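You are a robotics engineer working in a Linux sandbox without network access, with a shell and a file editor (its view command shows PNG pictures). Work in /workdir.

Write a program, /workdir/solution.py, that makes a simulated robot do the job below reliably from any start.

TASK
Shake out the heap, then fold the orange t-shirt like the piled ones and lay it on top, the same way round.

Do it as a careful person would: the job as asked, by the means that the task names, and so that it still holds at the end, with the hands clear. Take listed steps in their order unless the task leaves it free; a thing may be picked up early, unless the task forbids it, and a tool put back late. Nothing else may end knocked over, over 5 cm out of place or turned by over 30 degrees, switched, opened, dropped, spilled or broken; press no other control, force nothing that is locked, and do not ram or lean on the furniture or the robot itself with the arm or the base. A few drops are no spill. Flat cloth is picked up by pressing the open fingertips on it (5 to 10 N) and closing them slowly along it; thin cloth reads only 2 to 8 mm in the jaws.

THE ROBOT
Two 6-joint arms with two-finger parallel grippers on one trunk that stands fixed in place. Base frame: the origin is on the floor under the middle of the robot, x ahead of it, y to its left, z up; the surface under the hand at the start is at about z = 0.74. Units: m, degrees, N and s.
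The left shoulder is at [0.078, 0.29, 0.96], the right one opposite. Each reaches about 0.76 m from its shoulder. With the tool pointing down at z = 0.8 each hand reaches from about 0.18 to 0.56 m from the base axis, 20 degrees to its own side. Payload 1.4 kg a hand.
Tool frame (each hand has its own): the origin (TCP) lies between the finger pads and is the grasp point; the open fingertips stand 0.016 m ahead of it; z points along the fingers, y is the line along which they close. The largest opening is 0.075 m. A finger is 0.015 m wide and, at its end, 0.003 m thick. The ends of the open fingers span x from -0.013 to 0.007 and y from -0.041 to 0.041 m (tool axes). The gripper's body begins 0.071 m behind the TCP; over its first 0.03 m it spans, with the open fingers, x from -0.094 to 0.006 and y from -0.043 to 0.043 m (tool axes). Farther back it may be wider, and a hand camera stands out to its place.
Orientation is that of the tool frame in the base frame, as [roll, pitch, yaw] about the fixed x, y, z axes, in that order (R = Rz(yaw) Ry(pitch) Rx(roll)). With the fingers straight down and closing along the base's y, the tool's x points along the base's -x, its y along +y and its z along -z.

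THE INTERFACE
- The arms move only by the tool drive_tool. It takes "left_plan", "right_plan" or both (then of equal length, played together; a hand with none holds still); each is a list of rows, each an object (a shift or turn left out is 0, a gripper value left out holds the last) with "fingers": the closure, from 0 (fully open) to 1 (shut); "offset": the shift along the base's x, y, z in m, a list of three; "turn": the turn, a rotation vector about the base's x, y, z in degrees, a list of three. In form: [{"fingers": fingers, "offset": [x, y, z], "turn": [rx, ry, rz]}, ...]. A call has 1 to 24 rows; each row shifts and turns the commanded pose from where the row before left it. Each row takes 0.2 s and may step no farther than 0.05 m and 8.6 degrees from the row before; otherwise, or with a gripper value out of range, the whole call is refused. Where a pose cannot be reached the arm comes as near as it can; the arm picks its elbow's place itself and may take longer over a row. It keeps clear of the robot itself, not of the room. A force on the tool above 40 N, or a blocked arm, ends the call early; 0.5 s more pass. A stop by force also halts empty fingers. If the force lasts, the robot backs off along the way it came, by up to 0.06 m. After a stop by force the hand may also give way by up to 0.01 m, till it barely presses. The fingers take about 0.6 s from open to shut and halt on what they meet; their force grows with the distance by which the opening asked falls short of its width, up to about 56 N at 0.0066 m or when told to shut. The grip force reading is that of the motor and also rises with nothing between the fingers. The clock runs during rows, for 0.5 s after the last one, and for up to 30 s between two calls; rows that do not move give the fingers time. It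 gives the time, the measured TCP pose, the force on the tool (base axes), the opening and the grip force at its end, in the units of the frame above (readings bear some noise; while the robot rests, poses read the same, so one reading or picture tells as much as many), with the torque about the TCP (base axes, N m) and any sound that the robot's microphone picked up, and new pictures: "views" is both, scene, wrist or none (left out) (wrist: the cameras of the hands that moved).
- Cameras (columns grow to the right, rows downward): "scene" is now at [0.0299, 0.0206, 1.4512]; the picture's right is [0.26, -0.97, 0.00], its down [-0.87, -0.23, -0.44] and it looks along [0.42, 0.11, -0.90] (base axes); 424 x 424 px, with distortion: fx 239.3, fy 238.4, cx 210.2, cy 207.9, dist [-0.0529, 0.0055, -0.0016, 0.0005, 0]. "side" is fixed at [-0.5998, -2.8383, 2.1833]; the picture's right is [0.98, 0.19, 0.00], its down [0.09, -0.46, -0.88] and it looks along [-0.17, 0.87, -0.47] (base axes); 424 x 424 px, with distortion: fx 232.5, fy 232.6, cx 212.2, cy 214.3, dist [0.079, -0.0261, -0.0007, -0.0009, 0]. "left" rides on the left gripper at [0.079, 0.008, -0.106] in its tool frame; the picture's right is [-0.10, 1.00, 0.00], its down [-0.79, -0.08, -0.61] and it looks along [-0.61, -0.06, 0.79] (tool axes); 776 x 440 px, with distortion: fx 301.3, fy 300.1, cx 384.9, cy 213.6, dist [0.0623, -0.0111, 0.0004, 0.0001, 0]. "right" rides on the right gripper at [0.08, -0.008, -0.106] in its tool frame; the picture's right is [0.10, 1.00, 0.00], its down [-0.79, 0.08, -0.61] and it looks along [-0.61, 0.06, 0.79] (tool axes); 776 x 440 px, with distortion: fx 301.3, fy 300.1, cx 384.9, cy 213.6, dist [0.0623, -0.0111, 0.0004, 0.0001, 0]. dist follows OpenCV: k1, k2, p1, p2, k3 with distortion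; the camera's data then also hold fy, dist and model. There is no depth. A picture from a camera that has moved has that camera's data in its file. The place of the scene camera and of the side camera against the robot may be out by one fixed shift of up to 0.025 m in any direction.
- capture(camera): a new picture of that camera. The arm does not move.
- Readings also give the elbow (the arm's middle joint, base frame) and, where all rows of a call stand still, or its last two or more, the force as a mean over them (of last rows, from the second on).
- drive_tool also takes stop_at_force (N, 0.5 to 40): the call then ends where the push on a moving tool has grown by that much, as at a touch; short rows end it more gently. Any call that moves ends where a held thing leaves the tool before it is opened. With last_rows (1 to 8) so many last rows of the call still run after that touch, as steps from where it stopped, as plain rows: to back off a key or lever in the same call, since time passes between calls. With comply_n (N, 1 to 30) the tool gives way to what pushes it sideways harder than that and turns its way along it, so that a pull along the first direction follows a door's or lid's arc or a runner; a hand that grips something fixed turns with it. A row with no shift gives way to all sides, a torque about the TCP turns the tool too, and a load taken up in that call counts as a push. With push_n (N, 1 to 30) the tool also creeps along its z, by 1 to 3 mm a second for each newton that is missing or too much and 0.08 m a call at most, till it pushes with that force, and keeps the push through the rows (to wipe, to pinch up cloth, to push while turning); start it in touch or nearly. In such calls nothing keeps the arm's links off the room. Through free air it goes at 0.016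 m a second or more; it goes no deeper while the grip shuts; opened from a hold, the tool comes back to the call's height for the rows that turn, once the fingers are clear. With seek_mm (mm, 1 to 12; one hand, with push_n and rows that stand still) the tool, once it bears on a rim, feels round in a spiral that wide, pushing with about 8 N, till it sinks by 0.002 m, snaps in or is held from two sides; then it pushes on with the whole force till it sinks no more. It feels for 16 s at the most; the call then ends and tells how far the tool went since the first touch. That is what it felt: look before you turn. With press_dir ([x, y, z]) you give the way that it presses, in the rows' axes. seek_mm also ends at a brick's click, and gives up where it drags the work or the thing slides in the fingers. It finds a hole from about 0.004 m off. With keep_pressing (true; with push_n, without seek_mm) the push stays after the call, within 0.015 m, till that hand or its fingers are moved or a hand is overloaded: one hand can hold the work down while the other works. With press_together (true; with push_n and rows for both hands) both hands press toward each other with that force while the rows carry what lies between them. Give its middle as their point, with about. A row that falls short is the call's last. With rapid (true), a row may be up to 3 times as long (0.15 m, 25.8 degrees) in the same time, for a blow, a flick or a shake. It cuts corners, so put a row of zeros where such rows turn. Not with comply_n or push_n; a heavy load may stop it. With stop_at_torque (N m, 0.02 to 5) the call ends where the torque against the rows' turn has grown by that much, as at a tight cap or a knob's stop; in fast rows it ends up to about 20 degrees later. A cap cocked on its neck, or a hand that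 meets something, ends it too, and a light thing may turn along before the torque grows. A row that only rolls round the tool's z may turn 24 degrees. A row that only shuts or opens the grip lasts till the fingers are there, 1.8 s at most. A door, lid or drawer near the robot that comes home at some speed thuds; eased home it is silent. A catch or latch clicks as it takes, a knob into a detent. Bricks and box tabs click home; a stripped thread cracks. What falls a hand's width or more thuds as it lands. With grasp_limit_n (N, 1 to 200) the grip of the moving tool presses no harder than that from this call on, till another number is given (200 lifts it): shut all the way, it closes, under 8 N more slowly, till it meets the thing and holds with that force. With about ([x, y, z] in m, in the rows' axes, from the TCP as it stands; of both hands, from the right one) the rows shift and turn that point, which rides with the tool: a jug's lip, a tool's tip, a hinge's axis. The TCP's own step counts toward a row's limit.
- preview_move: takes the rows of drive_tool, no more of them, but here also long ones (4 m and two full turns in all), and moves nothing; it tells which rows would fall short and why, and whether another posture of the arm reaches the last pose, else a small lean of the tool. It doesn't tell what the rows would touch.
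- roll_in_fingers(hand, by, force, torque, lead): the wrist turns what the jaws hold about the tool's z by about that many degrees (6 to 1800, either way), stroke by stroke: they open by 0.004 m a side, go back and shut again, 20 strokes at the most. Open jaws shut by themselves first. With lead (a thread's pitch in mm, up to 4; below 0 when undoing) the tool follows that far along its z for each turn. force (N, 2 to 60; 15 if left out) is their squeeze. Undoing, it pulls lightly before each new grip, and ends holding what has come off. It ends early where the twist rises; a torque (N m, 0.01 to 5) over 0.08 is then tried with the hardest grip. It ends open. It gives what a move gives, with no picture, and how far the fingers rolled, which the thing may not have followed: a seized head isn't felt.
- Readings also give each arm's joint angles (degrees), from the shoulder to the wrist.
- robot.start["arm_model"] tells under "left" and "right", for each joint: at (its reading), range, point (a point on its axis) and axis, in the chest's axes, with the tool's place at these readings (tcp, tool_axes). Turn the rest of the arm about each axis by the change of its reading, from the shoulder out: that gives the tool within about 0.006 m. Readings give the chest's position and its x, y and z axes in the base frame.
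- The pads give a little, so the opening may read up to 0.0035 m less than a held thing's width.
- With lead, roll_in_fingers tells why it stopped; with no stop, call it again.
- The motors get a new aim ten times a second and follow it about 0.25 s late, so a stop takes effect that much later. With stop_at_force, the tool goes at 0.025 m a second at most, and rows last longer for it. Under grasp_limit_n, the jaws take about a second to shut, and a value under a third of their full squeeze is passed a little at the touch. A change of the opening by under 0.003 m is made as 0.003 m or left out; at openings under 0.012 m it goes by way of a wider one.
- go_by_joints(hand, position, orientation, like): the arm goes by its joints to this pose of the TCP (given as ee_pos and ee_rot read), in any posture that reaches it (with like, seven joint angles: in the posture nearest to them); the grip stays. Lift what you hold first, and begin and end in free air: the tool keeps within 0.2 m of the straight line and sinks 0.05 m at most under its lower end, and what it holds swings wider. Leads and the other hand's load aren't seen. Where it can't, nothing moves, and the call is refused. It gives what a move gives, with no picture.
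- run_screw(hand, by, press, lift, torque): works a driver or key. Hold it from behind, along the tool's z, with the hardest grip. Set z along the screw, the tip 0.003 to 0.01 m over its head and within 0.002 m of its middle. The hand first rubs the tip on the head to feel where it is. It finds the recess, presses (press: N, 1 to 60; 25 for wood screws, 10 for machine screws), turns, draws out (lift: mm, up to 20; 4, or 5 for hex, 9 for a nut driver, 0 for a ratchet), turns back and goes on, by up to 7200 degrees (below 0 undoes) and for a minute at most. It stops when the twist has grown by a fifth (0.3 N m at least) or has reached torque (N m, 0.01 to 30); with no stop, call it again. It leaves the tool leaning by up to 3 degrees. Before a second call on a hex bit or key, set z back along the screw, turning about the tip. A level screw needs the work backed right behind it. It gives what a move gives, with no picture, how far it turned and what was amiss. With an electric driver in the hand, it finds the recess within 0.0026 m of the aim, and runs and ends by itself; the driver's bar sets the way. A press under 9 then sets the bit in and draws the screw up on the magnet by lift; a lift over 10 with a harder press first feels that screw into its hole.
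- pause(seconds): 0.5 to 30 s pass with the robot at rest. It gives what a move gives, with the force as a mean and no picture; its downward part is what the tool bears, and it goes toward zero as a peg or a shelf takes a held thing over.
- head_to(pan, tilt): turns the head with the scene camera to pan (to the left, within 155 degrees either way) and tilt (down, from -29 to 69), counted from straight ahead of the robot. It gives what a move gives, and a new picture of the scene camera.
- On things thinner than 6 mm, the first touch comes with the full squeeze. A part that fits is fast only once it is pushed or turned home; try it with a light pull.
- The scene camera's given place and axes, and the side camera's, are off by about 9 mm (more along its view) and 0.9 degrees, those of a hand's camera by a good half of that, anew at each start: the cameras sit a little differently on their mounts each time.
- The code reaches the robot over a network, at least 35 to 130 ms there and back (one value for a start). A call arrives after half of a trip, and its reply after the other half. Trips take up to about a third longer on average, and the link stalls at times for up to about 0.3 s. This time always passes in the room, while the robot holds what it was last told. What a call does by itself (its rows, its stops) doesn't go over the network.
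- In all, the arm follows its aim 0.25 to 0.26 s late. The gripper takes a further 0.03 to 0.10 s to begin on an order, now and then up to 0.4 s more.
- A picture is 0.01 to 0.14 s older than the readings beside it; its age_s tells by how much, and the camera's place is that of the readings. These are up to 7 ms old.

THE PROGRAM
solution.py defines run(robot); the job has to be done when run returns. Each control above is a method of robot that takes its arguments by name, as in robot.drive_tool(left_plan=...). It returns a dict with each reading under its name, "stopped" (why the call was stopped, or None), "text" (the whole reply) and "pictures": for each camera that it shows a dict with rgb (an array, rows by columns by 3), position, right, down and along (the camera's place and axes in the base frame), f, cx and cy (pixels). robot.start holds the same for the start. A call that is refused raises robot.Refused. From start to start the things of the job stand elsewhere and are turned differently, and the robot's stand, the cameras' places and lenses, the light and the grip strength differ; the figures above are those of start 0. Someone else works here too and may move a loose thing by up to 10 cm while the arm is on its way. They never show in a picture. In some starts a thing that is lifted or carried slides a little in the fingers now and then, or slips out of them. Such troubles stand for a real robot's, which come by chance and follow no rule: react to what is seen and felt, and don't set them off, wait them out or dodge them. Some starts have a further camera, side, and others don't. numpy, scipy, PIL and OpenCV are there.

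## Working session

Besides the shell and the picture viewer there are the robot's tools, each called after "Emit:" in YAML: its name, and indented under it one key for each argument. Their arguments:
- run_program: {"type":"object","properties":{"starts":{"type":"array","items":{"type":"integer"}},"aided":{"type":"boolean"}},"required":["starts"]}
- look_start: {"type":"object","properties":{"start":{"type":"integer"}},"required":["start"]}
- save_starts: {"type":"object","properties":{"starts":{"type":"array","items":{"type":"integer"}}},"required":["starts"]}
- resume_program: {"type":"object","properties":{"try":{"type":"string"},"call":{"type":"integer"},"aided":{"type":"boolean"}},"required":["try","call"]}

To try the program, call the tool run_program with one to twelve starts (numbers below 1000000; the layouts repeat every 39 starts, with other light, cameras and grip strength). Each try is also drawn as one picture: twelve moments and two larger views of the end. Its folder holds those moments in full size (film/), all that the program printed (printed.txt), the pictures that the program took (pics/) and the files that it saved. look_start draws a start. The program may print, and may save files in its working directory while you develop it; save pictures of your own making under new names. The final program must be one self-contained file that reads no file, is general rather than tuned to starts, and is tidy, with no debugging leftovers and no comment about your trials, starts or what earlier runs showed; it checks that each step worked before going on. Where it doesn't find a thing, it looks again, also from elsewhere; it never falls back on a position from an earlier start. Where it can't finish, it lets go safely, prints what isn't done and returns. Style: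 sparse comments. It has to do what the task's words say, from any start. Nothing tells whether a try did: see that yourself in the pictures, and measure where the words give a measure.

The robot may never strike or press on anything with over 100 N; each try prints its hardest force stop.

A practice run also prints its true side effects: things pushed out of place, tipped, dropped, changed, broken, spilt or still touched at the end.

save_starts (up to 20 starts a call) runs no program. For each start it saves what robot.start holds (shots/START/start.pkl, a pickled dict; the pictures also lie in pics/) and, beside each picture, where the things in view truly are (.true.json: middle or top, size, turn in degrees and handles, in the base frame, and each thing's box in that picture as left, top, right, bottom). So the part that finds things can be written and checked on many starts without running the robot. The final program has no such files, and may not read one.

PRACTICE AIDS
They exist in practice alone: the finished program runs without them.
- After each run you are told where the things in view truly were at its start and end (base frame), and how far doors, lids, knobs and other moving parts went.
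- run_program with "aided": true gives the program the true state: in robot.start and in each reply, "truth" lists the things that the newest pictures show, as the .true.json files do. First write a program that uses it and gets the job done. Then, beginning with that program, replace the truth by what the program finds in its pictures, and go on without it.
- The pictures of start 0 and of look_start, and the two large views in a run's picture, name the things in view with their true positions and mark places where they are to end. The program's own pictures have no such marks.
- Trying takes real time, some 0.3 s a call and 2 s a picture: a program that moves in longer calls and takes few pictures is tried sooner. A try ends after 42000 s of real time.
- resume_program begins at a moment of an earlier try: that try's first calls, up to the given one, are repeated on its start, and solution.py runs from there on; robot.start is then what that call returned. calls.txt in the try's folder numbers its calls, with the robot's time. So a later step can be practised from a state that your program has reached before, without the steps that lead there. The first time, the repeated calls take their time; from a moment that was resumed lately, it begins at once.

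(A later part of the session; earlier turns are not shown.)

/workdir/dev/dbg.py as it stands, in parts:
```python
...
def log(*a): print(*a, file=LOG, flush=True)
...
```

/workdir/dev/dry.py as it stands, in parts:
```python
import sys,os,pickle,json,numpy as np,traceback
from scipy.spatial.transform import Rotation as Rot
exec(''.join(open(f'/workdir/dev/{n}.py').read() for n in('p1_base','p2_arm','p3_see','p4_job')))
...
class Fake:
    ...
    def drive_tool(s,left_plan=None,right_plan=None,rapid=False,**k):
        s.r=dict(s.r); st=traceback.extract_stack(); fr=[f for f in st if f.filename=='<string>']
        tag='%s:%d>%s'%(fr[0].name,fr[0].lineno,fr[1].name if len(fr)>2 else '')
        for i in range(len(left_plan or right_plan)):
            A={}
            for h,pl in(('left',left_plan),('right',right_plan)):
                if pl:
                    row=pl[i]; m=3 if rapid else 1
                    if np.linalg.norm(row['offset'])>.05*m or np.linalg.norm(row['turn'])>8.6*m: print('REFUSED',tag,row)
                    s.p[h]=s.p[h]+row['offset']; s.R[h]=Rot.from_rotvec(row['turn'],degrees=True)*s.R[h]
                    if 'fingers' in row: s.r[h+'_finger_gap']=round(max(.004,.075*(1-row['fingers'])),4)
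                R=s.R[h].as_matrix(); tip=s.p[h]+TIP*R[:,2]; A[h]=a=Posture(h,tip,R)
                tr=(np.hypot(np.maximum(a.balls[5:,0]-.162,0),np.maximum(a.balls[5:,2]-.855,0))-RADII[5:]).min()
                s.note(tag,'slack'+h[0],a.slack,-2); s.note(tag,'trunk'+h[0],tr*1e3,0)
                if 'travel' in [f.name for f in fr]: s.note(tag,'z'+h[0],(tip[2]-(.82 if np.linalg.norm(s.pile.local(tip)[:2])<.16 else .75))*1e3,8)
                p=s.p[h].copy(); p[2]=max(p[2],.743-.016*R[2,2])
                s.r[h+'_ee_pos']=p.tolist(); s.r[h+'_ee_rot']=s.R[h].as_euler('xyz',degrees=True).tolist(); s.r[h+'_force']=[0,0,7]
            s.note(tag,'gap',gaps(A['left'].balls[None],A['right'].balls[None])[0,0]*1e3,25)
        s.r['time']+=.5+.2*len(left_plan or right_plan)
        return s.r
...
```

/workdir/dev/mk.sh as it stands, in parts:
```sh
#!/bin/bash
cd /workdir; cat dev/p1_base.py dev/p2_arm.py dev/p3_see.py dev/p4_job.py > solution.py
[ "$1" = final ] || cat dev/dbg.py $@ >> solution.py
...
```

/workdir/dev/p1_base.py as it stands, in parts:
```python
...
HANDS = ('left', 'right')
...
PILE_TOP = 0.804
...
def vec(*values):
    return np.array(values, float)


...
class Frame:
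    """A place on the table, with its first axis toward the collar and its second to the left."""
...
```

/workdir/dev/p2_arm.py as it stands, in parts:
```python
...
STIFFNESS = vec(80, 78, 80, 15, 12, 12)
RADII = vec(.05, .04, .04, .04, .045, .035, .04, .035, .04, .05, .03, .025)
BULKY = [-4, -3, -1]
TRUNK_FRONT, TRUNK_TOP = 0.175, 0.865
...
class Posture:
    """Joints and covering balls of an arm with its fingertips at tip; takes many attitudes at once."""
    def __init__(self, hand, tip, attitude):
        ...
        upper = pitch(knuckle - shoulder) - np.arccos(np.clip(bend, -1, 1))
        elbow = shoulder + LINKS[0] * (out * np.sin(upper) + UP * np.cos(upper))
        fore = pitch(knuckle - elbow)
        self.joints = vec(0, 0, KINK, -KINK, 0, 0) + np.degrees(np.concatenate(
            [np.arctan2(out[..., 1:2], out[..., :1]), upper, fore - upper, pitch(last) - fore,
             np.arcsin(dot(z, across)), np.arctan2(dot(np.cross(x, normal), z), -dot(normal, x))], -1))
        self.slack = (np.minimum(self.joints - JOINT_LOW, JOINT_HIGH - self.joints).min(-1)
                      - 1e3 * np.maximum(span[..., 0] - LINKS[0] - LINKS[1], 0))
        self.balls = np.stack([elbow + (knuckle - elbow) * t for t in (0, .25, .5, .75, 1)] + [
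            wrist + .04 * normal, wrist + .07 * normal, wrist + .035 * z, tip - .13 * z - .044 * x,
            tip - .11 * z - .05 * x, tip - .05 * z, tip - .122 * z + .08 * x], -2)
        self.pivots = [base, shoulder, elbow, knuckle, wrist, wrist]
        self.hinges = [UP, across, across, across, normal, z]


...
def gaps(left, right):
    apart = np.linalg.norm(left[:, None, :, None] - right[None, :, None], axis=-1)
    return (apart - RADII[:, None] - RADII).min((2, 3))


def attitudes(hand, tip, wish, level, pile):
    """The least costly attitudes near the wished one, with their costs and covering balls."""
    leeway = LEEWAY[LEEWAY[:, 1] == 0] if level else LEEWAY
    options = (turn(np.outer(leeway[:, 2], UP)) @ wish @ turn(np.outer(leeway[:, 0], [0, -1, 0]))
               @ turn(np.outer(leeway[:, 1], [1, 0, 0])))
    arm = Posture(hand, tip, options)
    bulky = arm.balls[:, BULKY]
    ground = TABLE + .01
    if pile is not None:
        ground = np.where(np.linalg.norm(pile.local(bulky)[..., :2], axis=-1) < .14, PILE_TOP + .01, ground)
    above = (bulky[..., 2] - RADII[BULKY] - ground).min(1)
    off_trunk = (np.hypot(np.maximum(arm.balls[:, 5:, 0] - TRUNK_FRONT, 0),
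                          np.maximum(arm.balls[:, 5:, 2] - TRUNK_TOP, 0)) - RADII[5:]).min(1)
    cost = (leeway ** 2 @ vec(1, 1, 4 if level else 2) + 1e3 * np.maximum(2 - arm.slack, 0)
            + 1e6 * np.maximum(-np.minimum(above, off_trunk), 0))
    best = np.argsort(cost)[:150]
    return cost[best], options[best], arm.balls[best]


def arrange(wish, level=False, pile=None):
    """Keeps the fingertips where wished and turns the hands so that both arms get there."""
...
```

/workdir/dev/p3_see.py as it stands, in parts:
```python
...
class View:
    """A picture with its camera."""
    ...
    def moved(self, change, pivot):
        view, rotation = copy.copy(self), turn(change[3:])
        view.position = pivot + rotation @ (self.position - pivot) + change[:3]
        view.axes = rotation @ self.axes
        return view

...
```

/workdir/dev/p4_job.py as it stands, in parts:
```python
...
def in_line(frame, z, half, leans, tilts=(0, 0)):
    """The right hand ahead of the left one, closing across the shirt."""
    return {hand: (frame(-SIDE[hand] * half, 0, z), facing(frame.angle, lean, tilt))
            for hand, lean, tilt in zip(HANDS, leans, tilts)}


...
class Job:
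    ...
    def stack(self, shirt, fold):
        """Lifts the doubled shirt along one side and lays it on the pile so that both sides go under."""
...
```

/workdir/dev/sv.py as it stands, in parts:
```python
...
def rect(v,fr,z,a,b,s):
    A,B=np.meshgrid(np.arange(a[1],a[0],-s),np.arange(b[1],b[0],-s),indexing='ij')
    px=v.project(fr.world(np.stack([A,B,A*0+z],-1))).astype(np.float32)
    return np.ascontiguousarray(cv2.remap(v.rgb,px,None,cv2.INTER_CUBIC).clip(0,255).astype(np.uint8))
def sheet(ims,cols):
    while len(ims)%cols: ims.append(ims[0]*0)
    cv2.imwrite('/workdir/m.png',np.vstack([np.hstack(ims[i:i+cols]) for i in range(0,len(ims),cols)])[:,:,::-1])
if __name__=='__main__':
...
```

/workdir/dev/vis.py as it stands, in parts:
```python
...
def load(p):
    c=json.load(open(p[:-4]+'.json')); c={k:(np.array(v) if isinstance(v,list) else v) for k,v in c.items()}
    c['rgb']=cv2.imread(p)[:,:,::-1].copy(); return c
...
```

Emit:
run_program:
  starts: [5,19,14,44,58,53,79,86]
  aided: true

```text
start 5: the program ran to its end; ended at 104 s after 39 calls; force stops 0; side effects: none; picture: runs/019_start5/film.png
truly, at the start (base frame, m): orange baby t-shirt middle [0.421, 0.04, 0.742], its own corners (two of the hem, then the upper outer ends) [[0.236, 0.171, 0.742], [0.241, -0.098, 0.744], [0.512, -0.167, 0.743], [0.504, 0.251, 0.743]], the middle of its top edge [0.581, 0.043, 0.742], 100% lying open; folded teal t-shirt middle [0.394, -0.364, 0.794], turned -112.0 degrees; folded blue t-shirt middle [0.396, -0.371, 0.774], turned -112.0 degrees; folded cream t-shirt middle [0.392, -0.372, 0.754], turned -113.0 degrees; clothes tray middle [0.395, -0.363, 0.746], turned -112.0 degrees
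truly, at the end (base frame, m): orange baby t-shirt middle [0.382, -0.366, 0.817], its own corners (two of the hem, then the upper outer ends) [[0.461, -0.359, 0.806], [0.434, -0.395, 0.807], [0.393, -0.383, 0.805], [0.404, -0.387, 0.817]], the middle of its top edge [0.472, -0.384, 0.809], 31% lying open; folded teal t-shirt middle [0.394, -0.364, 0.794], turned -112.0 degrees; folded blue t-shirt middle [0.396, -0.371, 0.774], turned -112.0 degrees; folded cream t-shirt middle [0.392, -0.372, 0.754], turned -113.0 degrees; clothes tray middle [0.395, -0.363, 0.746], turned -112.0 degrees
{}
END c [-10.  -6.] top 0.839 neck [80. 11.] own [[60, 30, 806], [49, -14, 807], [6, -18, 805], [18, -18, 817]]

start 19: the program ran to its end; ended at 104 s after 40 calls; force stops 0; side effects: none; picture: runs/019_start19/film.png
truly, at the start (base frame, m): orange baby t-shirt middle [0.42, 0.123, 0.742], its own corners (two of the hem, then the upper outer ends) [[0.221, 0.229, 0.742], [0.26, -0.037, 0.744], [0.538, -0.071, 0.743], [0.477, 0.342, 0.743]], the middle of its top edge [0.58, 0.146, 0.742], 100% lying open; folded teal t-shirt middle [0.409, -0.33, 0.794], turned -102.0 degrees; folded blue t-shirt middle [0.412, -0.337, 0.774], turned -101.0 degrees; folded cream t-shirt middle [0.409, -0.34, 0.754], turned -102.0 degrees; clothes tray middle [0.41, -0.329, 0.746], turned -102.0 degrees
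truly, at the end (base frame, m): orange baby t-shirt middle [0.41, -0.328, 0.82], its own corners (two of the hem, then the upper outer ends) [[0.486, -0.308, 0.806], [0.489, -0.354, 0.806], [0.441, -0.336, 0.805], [0.432, -0.33, 0.823]], the middle of its top edge [0.497, -0.329, 0.816], 28% lying open; folded teal t-shirt middle [0.409, -0.33, 0.794], turned -102.0 degrees; folded blue t-shirt middle [0.412, -0.337, 0.774], turned -101.0 degrees; folded cream t-shirt middle [0.409, -0.34, 0.754], turned -102.0 degrees; clothes tray middle [0.41, -0.329, 0.746], turned -102.0 degrees
{}
END c [1. 2.] top 0.848 neck [86. 19.] own [[71, 38, 806], [83, -7, 806], [33, 1, 805], [22, 5, 823]]

start 14: the program ran to its end; ended at 97 s after 42 calls; force stops 0; side effects: tee tray was pushed out of place; baby tee is still touched; picture: runs/019_start14/film.png
truly, at the start (base frame, m): orange baby t-shirt middle [0.467, 0.064, 0.742], its own corners (two of the hem, then the upper outer ends) [[0.28, 0.192, 0.742], [0.289, -0.077, 0.744], [0.561, -0.142, 0.743], [0.547, 0.276, 0.743]], the middle of its top edge [0.627, 0.07, 0.742], 100% lying open; folded teal t-shirt middle [0.372, -0.405, 0.794], turned -64.0 degrees; folded blue t-shirt middle [0.374, -0.4, 0.774], turned -64.0 degrees; folded cream t-shirt middle [0.373, -0.403, 0.754], turned -65.0 degrees; clothes tray middle [0.373, -0.404, 0.746], turned -64.0 degrees
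truly, at the end (base frame, m): orange baby t-shirt middle [0.285, -0.295, 0.985], its own corners (two of the hem, then the upper outer ends) [[0.336, -0.254, 0.975], [0.356, -0.241, 0.912], [0.294, -0.334, 0.821], [0.278, -0.268, 0.943]], the middle of its top edge [0.37, -0.275, 1.017], 14% lying open; folded teal t-shirt middle [0.342, -0.343, 0.794], turned -64.0 degrees; folded blue t-shirt middle [0.344, -0.338, 0.774], turned -64.0 degrees; folded cream t-shirt middle [0.343, -0.341, 0.754], turned -65.0 degrees; clothes tray middle [0.342, -0.341, 0.746], turned -64.0 degrees
{}
!! 40 stack>carry>carry ['left hand out of reach, approached as far as the arm can: row 2 (row 2: the arm would meet the other arm; short by 0.012 m and 2.0 degrees)']
!! 41 stack>carry>carry ['left hand out of reach, approached as far as the arm can: row 1 (row 1: the arm would meet the other arm; short by 0.025 m and 1.0 degrees)']
!! 42 stack>carry>carry ['left hand out of reach, approached as far as the arm can: row 1 (row 1: the arm would meet the other arm; short by 0.024 m and 1.0 degrees)']
FAILED the hands could not carry the shirt on

start 44: the program ran to its end; ended at 104 s after 39 calls; force stops 0; side effects: none; picture: runs/019_start44/film.png
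truly, at the start (base frame, m): orange baby t-shirt middle [0.421, 0.04, 0.742], its own corners (two of the hem, then the upper outer ends) [[0.236, 0.171, 0.742], [0.241, -0.098, 0.744], [0.512, -0.167, 0.743], [0.504, 0.251, 0.743]], the middle of its top edge [0.581, 0.043, 0.742], 100% lying open; folded teal t-shirt middle [0.394, -0.364, 0.794], turned -112.0 degrees; folded blue t-shirt middle [0.396, -0.371, 0.774], turned -112.0 degrees; folded cream t-shirt middle [0.392, -0.372, 0.754], turned -113.0 degrees; clothes tray middle [0.395, -0.363, 0.746], turned -112.0 degrees
truly, at the end (base frame, m): orange baby t-shirt middle [0.383, -0.365, 0.82], its own corners (two of the hem, then the upper outer ends) [[0.467, -0.355, 0.806], [0.435, -0.395, 0.806], [0.413, -0.38, 0.805], [0.398, -0.377, 0.816]], the middle of its top edge [0.47, -0.386, 0.812], 29% lying open; folded teal t-shirt middle [0.394, -0.364, 0.794], turned -112.0 degrees; folded blue t-shirt middle [0.396, -0.371, 0.774], turned -112.0 degrees; folded cream t-shirt middle [0.392, -0.372, 0.754], turned -113.0 degrees; clothes tray middle [0.395, -0.363, 0.746], turned -112.0 degrees
{'hem_in': 0.03, 'hem_open': 0.036, 'hem_end': -10}
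END c [-10.  -5.] top 0.845 neck [79.  8.] own [[64, 36, 806], [50, -13, 806], [24, -8, 805], [9, -11, 816]]

start 58: the program ran to its end; ended at 102 s after 39 calls; force stops 0; side effects: none; picture: runs/019_start58/film.png
truly, at the start (base frame, m): orange baby t-shirt middle [0.42, 0.123, 0.742], its own corners (two of the hem, then the upper outer ends) [[0.221, 0.229, 0.742], [0.26, -0.037, 0.744], [0.538, -0.071, 0.743], [0.477, 0.342, 0.743]], the middle of its top edge [0.58, 0.146, 0.742], 100% lying open; folded teal t-shirt middle [0.409, -0.33, 0.794], turned -102.0 degrees; folded blue t-shirt middle [0.412, -0.337, 0.774], turned -101.0 degrees; folded cream t-shirt middle [0.409, -0.34, 0.754], turned -102.0 degrees; clothes tray middle [0.41, -0.329, 0.746], turned -102.0 degrees
truly, at the end (base frame, m): orange baby t-shirt middle [0.41, -0.326, 0.82], its own corners (two of the hem, then the upper outer ends) [[0.477, -0.314, 0.806], [0.489, -0.352, 0.806], [0.446, -0.322, 0.805], [0.433, -0.348, 0.823]], the middle of its top edge [0.497, -0.329, 0.812], 28% lying open; folded teal t-shirt middle [0.409, -0.33, 0.794], turned -102.0 degrees; folded blue t-shirt middle [0.412, -0.337, 0.774], turned -101.0 degrees; folded cream t-shirt middle [0.409, -0.34, 0.754], turned -102.0 degrees; clothes tray middle [0.41, -0.329, 0.746], turned -102.0 degrees
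{'hem_in': 0.03, 'hem_open': 0.036, 'hem_end': -10}
END c [0. 4.] top 0.843 neck [86. 19.] own [[63, 30, 806], [83, -5, 806], [35, 16, 805], [27, -13, 823]]

start 53: the program ran to its end; ended at 99 s after 43 calls; force stops 0; side effects: tee tray was pushed out of place; baby tee is still touched; picture: runs/019_start53/film.png
truly, at the start (base frame, m): orange baby t-shirt middle [0.467, 0.064, 0.742], its own corners (two of the hem, then the upper outer ends) [[0.28, 0.192, 0.742], [0.289, -0.077, 0.744], [0.561, -0.142, 0.743], [0.547, 0.276, 0.743]], the middle of its top edge [0.627, 0.07, 0.742], 100% lying open; folded teal t-shirt middle [0.372, -0.405, 0.794], turned -64.0 degrees; folded blue t-shirt middle [0.374, -0.4, 0.774], turned -64.0 degrees; folded cream t-shirt middle [0.373, -0.403, 0.754], turned -65.0 degrees; clothes tray middle [0.373, -0.404, 0.746], turned -64.0 degrees
truly, at the end (base frame, m): orange baby t-shirt middle [0.288, -0.269, 0.996], its own corners (two of the hem, then the upper outer ends) [[0.344, -0.233, 0.995], [0.365, -0.216, 0.916], [0.3, -0.295, 0.83], [0.282, -0.244, 0.955]], the middle of its top edge [0.368, -0.243, 1.031], 13% lying open; folded teal t-shirt middle [0.338, -0.336, 0.794], turned -63.0 degrees; folded blue t-shirt middle [0.339, -0.332, 0.774], turned -62.0 degrees; folded cream t-shirt middle [0.338, -0.336, 0.754], turned -64.0 degrees; clothes tray middle [0.338, -0.335, 0.746], turned -63.0 degrees
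{'hem_in': 0.03, 'hem_open': 0.036, 'hem_end': -10}
!! 41 stack>carry>carry ['left hand out of reach, approached as far as the arm can: row 1 (row 1: the arm would meet the other arm; short by 0.014 m and 2.0 degrees)']
!! 42 stack>carry>carry ['left hand out of reach, approached as far as the arm can: row 1 (row 1: the arm would meet the other arm; short by 0.025 m and 1.0 degrees)']
!! 43 stack>carry>carry ['left hand out of reach, approached as far as the arm can: row 1 (row 1: the arm would meet the other arm; short by 0.023 m and 1.0 degrees)']
FAILED the hands could not carry the shirt on

start 79: the program ran to its end; ended at 108 s after 43 calls; force stops 0; side effects: none; picture: runs/019_start79/film.png
truly, at the start (base frame, m): orange baby t-shirt middle [0.498, 0.038, 0.742], its own corners (two of the hem, then the upper outer ends) [[0.31, 0.165, 0.742], [0.321, -0.104, 0.744], [0.594, -0.167, 0.743], [0.576, 0.251, 0.743]], the middle of its top edge [0.658, 0.045, 0.742], 100% lying open; folded teal t-shirt middle [0.431, -0.394, 0.794], turned -63.0 degrees; folded blue t-shirt middle [0.433, -0.39, 0.774], turned -63.0 degrees; folded cream t-shirt middle [0.432, -0.393, 0.754], turned -64.0 degrees; clothes tray middle [0.432, -0.393, 0.746], turned -63.0 degrees
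truly, at the end (base frame, m): orange baby t-shirt middle [0.435, -0.402, 0.816], its own corners (two of the hem, then the upper outer ends) [[0.483, -0.309, 0.806], [0.501, -0.372, 0.806], [0.499, -0.387, 0.806], [0.425, -0.416, 0.81]], the middle of its top edge [0.497, -0.351, 0.813], 30% lying open; folded teal t-shirt middle [0.431, -0.398, 0.794], turned -69.0 degrees; folded blue t-shirt middle [0.433, -0.391, 0.774], turned -68.0 degrees; folded cream t-shirt middle [0.432, -0.394, 0.754], turned -70.0 degrees; clothes tray middle [0.431, -0.397, 0.746], turned -69.0 degrees
{'shake': 0}
END c [ 2. -5.] top 0.844 neck [78. 20.] own [[80, 64, 806], [75, -1, 806], [67, -14, 806], [-12, -15, 810]]

start 86: the program ran to its end; ended at 76 s after 28 calls; force stops 0; side effects: none; picture: runs/019_start86/film.png
truly, at the start (base frame, m): orange baby t-shirt middle [0.479, 0.204, 0.742], its own corners (two of the hem, then the upper outer ends) [[0.283, 0.315, 0.742], [0.315, 0.048, 0.744], [0.592, 0.007, 0.743], [0.541, 0.422, 0.743]], the middle of its top edge [0.639, 0.223, 0.742], 100% lying open; folded teal t-shirt middle [0.404, -0.201, 0.794], turned -96.0 degrees; folded blue t-shirt middle [0.407, -0.205, 0.774], turned -96.0 degrees; folded cream t-shirt middle [0.404, -0.208, 0.754], turned -97.0 degrees; clothes tray middle [0.405, -0.201, 0.746], turned -96.0 degrees
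truly, at the end (base frame, m): orange baby t-shirt middle [0.401, -0.202, 0.819], its own corners (two of the hem, then the upper outer ends) [[0.475, -0.173, 0.806], [0.475, -0.228, 0.806], [0.441, -0.205, 0.805], [0.419, -0.235, 0.823]], the middle of its top edge [0.488, -0.187, 0.819], 28% lying open
{'shake': 0}
```

```bash
cd /workdir && python3 dev/sv.py t 3,4 4 runs/019_start{5,19,14,44,58,53} && cp m.png m1.png && cat > dev/cl.py <<'E'
import sys,glob,cv2,numpy as np
# cl.py dirs : end close-ups
ims=[]
for d in sys.argv[1:]:
    fs=sorted(glob.glob(d+'/pics/*_right.png'))
    a=cv2.imread(fs[-2])[40:330,240:530]; b=cv2.imread(fs[-1])[0:330,220:550]; b=cv2.resize(b,(290,290))
    cv2.putText(a,d.split('start')[-1],(2,14),0,.5,(0,255,255),1); ims.append(np.hstack([a,b]))
while len(ims)%3: ims.append(ims[0]*0)
cv2.imwrite('/workdir/m.png',np.vstack([np.hstack(ims[i:i+3]) for i in range(0,len(ims),3)]))
E
python3 dev/cl.py runs/019_start{5,19,44,58,79,86}
```

```text
(no output)
```

View /workdir/m1.png

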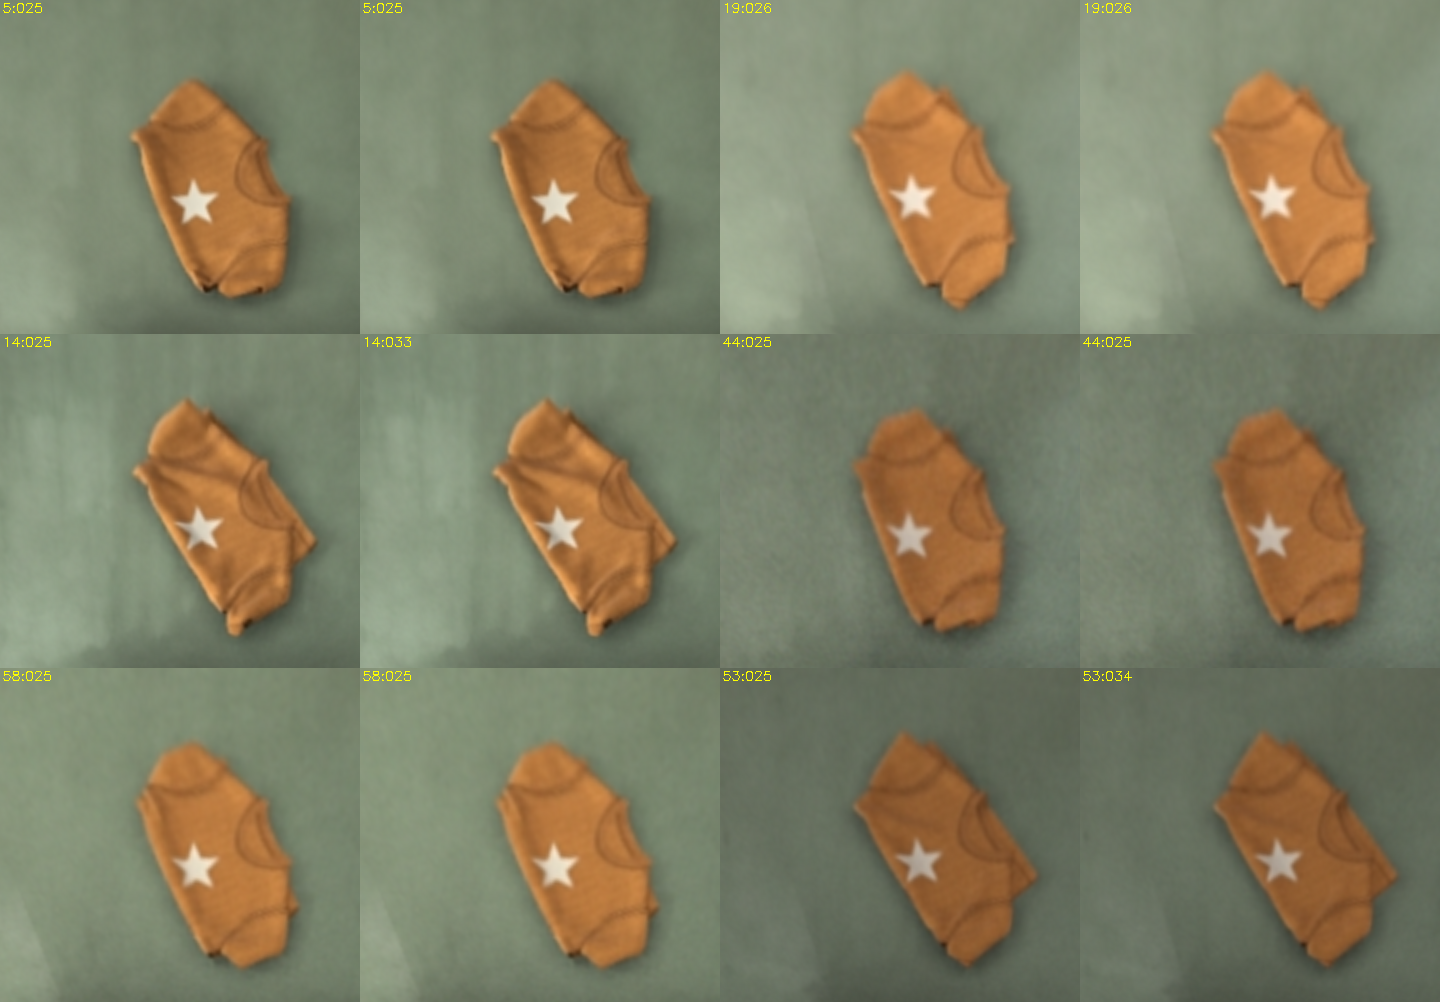

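View /workdir/m.png

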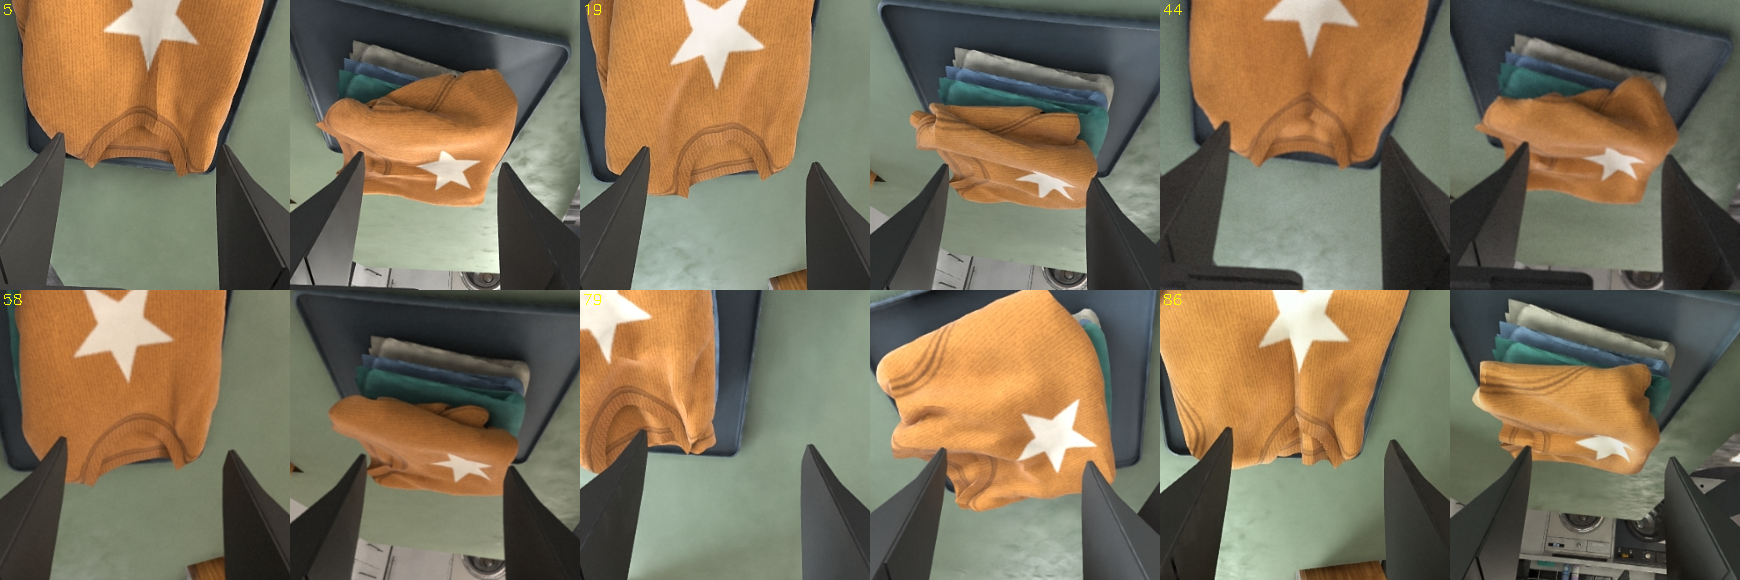

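```bash
cd /workdir && grep -v '^      T' runs/019_start14/log.txt | tail -8 | cut -c1-170; grep see: runs/019_start*/log.txt | grep -v ':00[23]' | grep -v 'open 1.00' | sed 's/runs.019_start//; s/.log.txt:  *see: pile ([^)]*)//' | cut -c1-200; cat > /tmp/a.py <<'E'
exec(''.join(open(f'/workdir/dev/{n}.py').read() for n in('p1_base','p2_arm','p3_see','p4_job')))
np.set_printoptions(precision=3,suppress=True,linewidth=200)
place=Frame(.337,-.345,25.6).moved(-.012)
def laying(across,height,tilt,lean): return arrange(in_line(place.moved(0,across),PILE_TOP+height,.054,(25,lean),(-tilt,10)),pile=place)
for w in (laying(.13,.286,60,20),laying(.03,.262,60,20),laying(-.03,.192,60,20),laying(-.07,.132,60,15)):
    L,R=[Posture(h,*w[h]) for h in HANDS]
    seg=np.array([R.pivots[1]+(R.pivots[2]-R.pivots[1])*t for t in np.linspace(0,1,9)])
    D=np.linalg.norm(L.balls[:,None]-seg,axis=-1)-RADII[:,None]
    print(w['left'][0],'gap',gaps(L.balls[None],R.balls[None]),'upper',D.min(),np.unravel_index(D.argmin(),D.shape),L.joints.round(),R.joints.round(),L.balls[-1])
    A=np.linalg.norm(L.balls[:,None]-R.balls,axis=-1)-RADII[:,None]-RADII; print('   ',np.unravel_index(A.argmin(),A.shape))
E
python3 /tmp/a.py
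```

```text
038 stack>carry>carry            t=90/444 | l [0.378 0.08  1.068] e[ 2  1 -2] F[-5  2 -5] g0.0044 | r [ 0.427 -0.015  1.062] e[ 2  0 -8] F[-1 -1 -4] g0.0054
039 stack>carry>carry            t=94/514 | l [ 0.22  -0.254  1.091] e[-1  5  1] F[1 1 1] g0.0041 | r [ 0.319 -0.212  1.088] e[ 3  0 -2] F[2 0 3] g0.0051
040 stack>carry>carry            t=96/529 | l [ 0.235 -0.284  1.075] e[-73 154 139] F[0 4 0] g0.0041 | r [ 0.336 -0.253  1.079] e[-67 139 143] F[1 0 0] g0.0051
   !! ['left hand out of reach, approached as far as the arm can: row 2 (row 2: the arm would meet the other arm; short by 0.012 m and 2.0 degrees)']
041 stack>carry>carry            t=96/536 | l [ 0.235 -0.284  1.075] e[-73 154 139] F[ 0  3 -1] g0.0041 | r [ 0.343 -0.27   1.069] e[-60 122 133] F[-2  1  0] g0.0051
   !! ['left hand out of reach, approached as far as the arm can: row 1 (row 1: the arm would meet the other arm; short by 0.025 m and 1.0 degrees)']
042 stack>carry>carry            t=97/544 | l [ 0.236 -0.284  1.075] e[-71 154 139] F[ 0  4 -1] g0.0041 | r [ 0.347 -0.282  1.054] e[-57 110 118] F[-1  1  2] g0.0051
   !! ['left hand out of reach, approached as far as the arm can: row 1 (row 1: the arm would meet the other arm; short by 0.024 m and 1.0 degrees)']
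14 area 0.0871 spread (0.504 0.081 -18.9) ov 0.830 hem [-0.181, -0.181, -0.185] | pile err [-8. -0.] -0.4 neck [125.   1.] open 0.89 top 0.767 hem [[-183.0, 128.0], [-179.0, -114.0]]
14 area 0.0501 halved (0.402 0.078 -61.6) fold -0.038 slope -0.03 hemtips [0.105, 0.087] | pile err [-8. -0.] -0.6 neck [122.   0.] open 0.52 top 0.780 hem [[94.0, 165.0], [143.0, -91.0]]
14 area 0.0501 halved (0.402 0.078 -61.9) fold -0.038 slope -0.03 hemtips [0.104, 0.087] | pile err [-8. -1.] -0.2 neck [122.   1.] open 0.52 top 0.780 hem [[93.0, 165.0], [144.0, -90.0]]
19 area 0.0900 spread (0.496 0.068 -26.2) ov 0.859 hem [-0.194, -0.193, -0.195] | pile err [-3. -2.] 0.6 neck [125.   0.] open 0.93 top 0.769 hem [[-189.0, 122.0], [-191.0, -128.0]]
19 area 0.0511 halved (0.396 0.088 -62.7) fold -0.042 slope 0.05 hemtips [0.12, 0.1] | pile err [-3. -2.] 0.6 neck [127.  -1.] open 0.53 top 0.773 hem [[120.0, 131.0], [105.0, -124.0]]
44 area 0.0904 spread (0.487 0.072 -26.4) ov 0.863 hem [-0.199, -0.195, -0.192] | pile err [-6.  3.] -0.9 neck [125.  -2.] open 0.93 top 0.770 hem [[-198.0, 122.0], [-193.0, -124.0]]
44 area 0.0498 halved (0.395 0.094 -69.0) fold -0.043 slope 0.01 hemtips [0.112, 0.096] | pile err [-7.  3.] -0.5 neck [132.  -3.] open 0.51 top 0.774 hem [[115.0, 133.0], [93.0, -95.0]]
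5 area 0.0890 spread (0.494 0.073 -25.8) ov 0.848 hem [-0.191, -0.194, -0.193] | pile err [-3.  2.] 0.9 neck [127.  -2.] open 0.92 top 0.772 hem [[-188.0, 122.0], [-189.0, -123.0]]
5 area 0.0498 halved (0.390 0.088 -67.5) fold -0.049 slope 0.00 hemtips [0.102, 0.097] | pile err [-4.  2.] 0.5 neck [131.   2.] open 0.52 top 0.770 hem [[101.0, 140.0], [105.0, -90.0]]
53 area 0.0898 spread (0.497 0.073 -24.1) ov 0.855 hem [-0.199, -0.195, -0.189] | pile err [ 6. -8.] -1.1 neck [125.  -1.] open 0.92 top 0.764 hem [[-204.0, 128.0], [-182.0, -121.0]]
53 area 0.0511 halved (0.406 0.078 -61.6) fold -0.040 slope -0.05 hemtips [0.11, 0.089] | pile err [ 6. -8.] -0.2 neck [120.  -5.] open 0.53 top 0.770 hem [[101.0, 159.0], [140.0, -100.0]]
53 area 0.0511 halved (0.406 0.078 -61.6) fold -0.040 slope -0.05 hemtips [0.109, 0.089] | pile err [ 4. -6.] 1.6 neck [120.  -4.] open 0.53 top 0.770 hem [[101.0, 160.0], [140.0, -100.0]]
58 area 0.0904 spread (0.491 0.073 -24.3) ov 0.864 hem [-0.191, -0.196, -0.194] | pile err [ 0. -2.] 1.8 neck [127.  -1.] open 0.95 top 0.764 hem [[-189.0, 129.0], [-194.0, -128.0]]
58 area 0.0503 halved (0.396 0.086 -65.8) fold -0.044 slope -0.00 hemtips [0.105, 0.104] | pile err [-0. -2.] 2.2 neck [127.   2.] open 0.52 top 0.765 hem [[108.0, 142.0], [118.0, -114.0]]
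79 area 0.0503 halved (0.399 0.086 -63.4) fold -0.040 slope 0.08 hemtips [0.098, 0.111] | pile err [-3. -3.] 0.1 neck [120.   3.] open 0.53 top 0.769 hem [[133.0, 109.0], [101.0, -135.0]]
79 area 0.0504 halved (0.399 0.086 -63.6) fold -0.040 slope 0.08 hemtips [0.099, 0.111] | pile err [-3. -3.] 0.1 neck [120.   4.] open 0.53 top 0.769 hem [[132.0, 109.0], [102.0, -134.0]]
86 area 0.0493 halved (0.394 0.142 -66.1) fold -0.041 slope 0.01 hemtips [0.112, 0.108] neck [125.   4.] open 0.52 top 0.769 hem [[112.0, 136.0], [110.0, -127.0]]
[ 0.221 -0.256  1.09 ] gap [[0.04]] upper 0.04318227951281577 (np.int64(11), np.int64(5)) [-80.  21.  79.  25.  33. -99.] [  1.  -9.  88.  79.  34. -28.] [ 0.083 -0.239  1.134]
    (np.int64(10), np.int64(11))
[ 0.265 -0.346  1.066] gap [[0.039]] upper 0.022683262638935685 (np.int64(11), np.int64(3)) [-76.  37.  79. -16.  25. -82.] [ -5.  -0.  82.  79.  16. -34.] [ 0.126 -0.301  1.069]
    (np.int64(10), np.int64(11))
[ 0.29  -0.401  0.996] gap [[0.044]] upper 0.04994044418708748 (np.int64(6), np.int64(5)) [-78.  59.  56. -13.  37. -85.] [-16.  12.  84.  75.  20. -38.] [ 0.146 -0.38   0.999]
    (np.int64(10), np.int64(11))
[ 0.308 -0.437  0.936] gap [[0.053]] upper 0.06263230143402845 (np.int64(6), np.int64(4)) [-75.  77.  34.  -9.  30. -86.] [-19.  22.  84.  70.  18. -43.] [ 0.165 -0.405  0.944]
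    (np.int64(10), np.int64(11))
```

```bash
cd /workdir && python3 - <<'E'
import cv2,glob,numpy as np
f=sorted(glob.glob('runs/019_start14/pics/*_scene.png'))[-1]
g=sorted(glob.glob('runs/019_start14/pics/*_left.png'))[-1]
cv2.imwrite('m.png',np.hstack([cv2.resize(cv2.imread(f),(660,660)),cv2.resize(cv2.imread(g),(1164,660))[:,200:1000]]))
E
```

```text
(no output)
```

View /workdir/m.png

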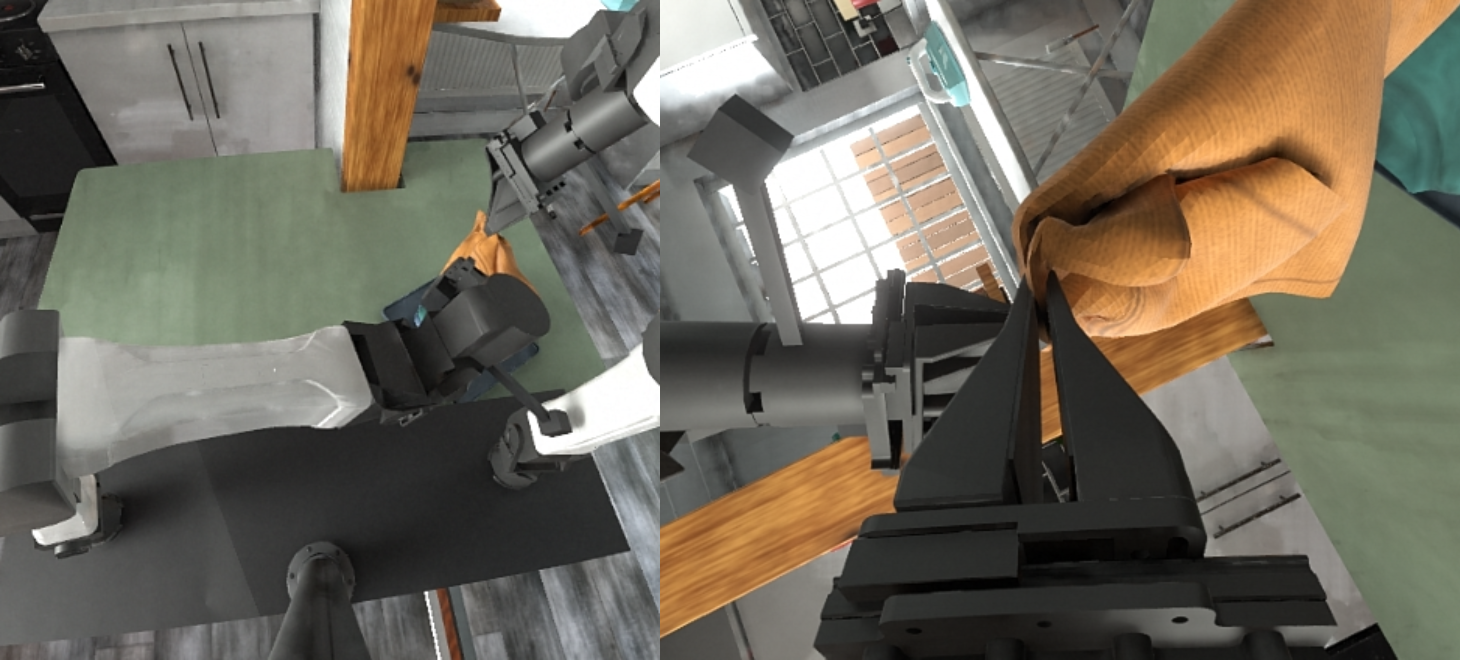

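```bash
cd /workdir && python3 - <<'E'
p='dev/p2_arm.py'; s=open(p).read()
s=s.replace("RADII = vec(.05, .04, .04, .04, .045, .035, .04, .035, .04, .05, .03, .025)\nBULKY = [-4, -3, -1]","RADII = vec(*[.035] * 4, .05, .04, .04, .04, .045, .035, .04, .035, .04, .05, .03, .025)\nHAND_BALLS, BULKY = slice(-7, None), [-4, -3, -1]")
s=s.replace('''        self.balls = np.stack([elbow + (knuckle - elbow) * t for t in (0, .25, .5, .75, 1)] + [
            wrist + .04 * normal, wrist + .07 * normal, wrist + .035 * z, tip - .13 * z - .044 * x,
            tip - .11 * z - .05 * x, tip - .05 * z, tip - .122 * z + .08 * x], -2)''','''        self.balls = np.stack([
            *(a + (b - a) * t for a, b in ((shoulder, elbow), (elbow, knuckle)) for t in (0, .25, .5, .75)),
            knuckle, wrist + .04 * normal, wrist + .07 * normal, wrist + .035 * z, tip - .13 * z - .044 * x,
            tip - .11 * z - .05 * x, tip - .05 * z, tip - .122 * z + .08 * x], -2)''')
s=s.replace('''    off_trunk = (np.hypot(np.maximum(arm.balls[:, 5:, 0] - TRUNK_FRONT, 0),
                          np.maximum(arm.balls[:, 5:, 2] - TRUNK_TOP, 0)) - RADII[5:]).min(1)''','''    off_trunk = (np.hypot(np.maximum(arm.balls[:, HAND_BALLS, 0] - TRUNK_FRONT, 0),
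                          np.maximum(arm.balls[:, HAND_BALLS, 2] - TRUNK_TOP, 0)) - RADII[HAND_BALLS]).min(1)''')
s=s.replace('''    apart = np.linalg.norm(left[:, None, :, None] - right[None, :, None], axis=-1)
    return (apart - RADII[:, None] - RADII).min((2, 3))''','''    apart = cdist(left.reshape(-1, 3), right.reshape(-1, 3)).reshape(*left.shape[:2], *right.shape[:2])
    return (apart - RADII[:, None, None] - RADII).min((1, 3))''')
s=s.replace("best = np.argsort(cost)[:150]","best = np.argsort(cost)[:250]")
open(p,'w').write(s)
p='dev/p1_base.py'; s=open(p).read()
s=s.replace("from scipy.spatial.transform","from scipy.spatial.distance import cdist\nfrom scipy.spatial.transform")
open(p,'w').write(s)
p='dev/dry.py'; s=open(p).read()
s=s.replace("a.balls[5:,","a.balls[-7:,").replace("RADII[5:]","RADII[-7:]")
open(p,'w').write(s)
E
cat > dev/ev.py <<'E'
# ev.py dirs : calibrated end views in the pile frame
import sys,glob,re,pickle,json
sys.path.insert(0,'/workdir/dev'); from sv import *
import vis
ims=[]
for d in sys.argv[1:]:
    sh,tw=pickle.load(open(d+'/cam.pkl','rb')); v=View(vis.load(sorted(glob.glob(d+'/pics/*_scene.png'))[-1])); v.position=v.position+sh; v.axes=v.axes@tw
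    fr=Frame(*map(float,re.findall(r'pile \(([^)]*)\)',''.join(l for l in open(d+'/log.txt') if ' T c' in l))[-1].split()))
    im=rect(v,fr,.825,(-.14,.14),(-.14,.14),.0008)
    for e,c in ((0,(0,255,255)),(.025,(255,0,255))):
        cv2.rectangle(im,(int((.14-.0815-e)/.0008),int((.14-.089-e)/.0008)),(int((.14+.0815+e)/.0008),int((.14+.089+e)/.0008)),c,1)
    cv2.putText(im,d.split('start')[-1],(2,12),0,.45,(255,255,0),1); ims.append(im)
sheet(ims,4 if len(ims)>6 else 3)
E
python3 dev/ev.py runs/019_start{5,19,44,58,79,86};  (python3 dev/dry.py 0 1 3 13 8 > /tmp/d1 & python3 dev/dry.py 11 14 17 7 6 > /tmp/d2; wait; cat /tmp/d1 /tmp/d2)
```

```text
0 shift 0.04 t 106 {}
1 shift 0.07 t 110 {}
3 shift 0.00 t 78 {}
13 shift 0.00 t 80 {'stack:673>carry': {'gap': 20}, 'stack:674>carry': {'gap': 18}}
8 shift 0.00 t 79 {'stack:661>take': {'slackr': -4}, 'stack:664>carry': {'slackr': -2}}
11 shift 0.07 t 109 {}
14 shift 0.06 t 109 {'stack:673>carry': {'gap': 17}, 'stack:674>carry': {'gap': 23}}
17 shift 0.01 t 106 {'stack:673>carry': {'gap': 2}, 'stack:674>carry': {'gap': 24}}
7 shift 0.00 t 79 {}
6 shift 0.00 t 78 {}
```

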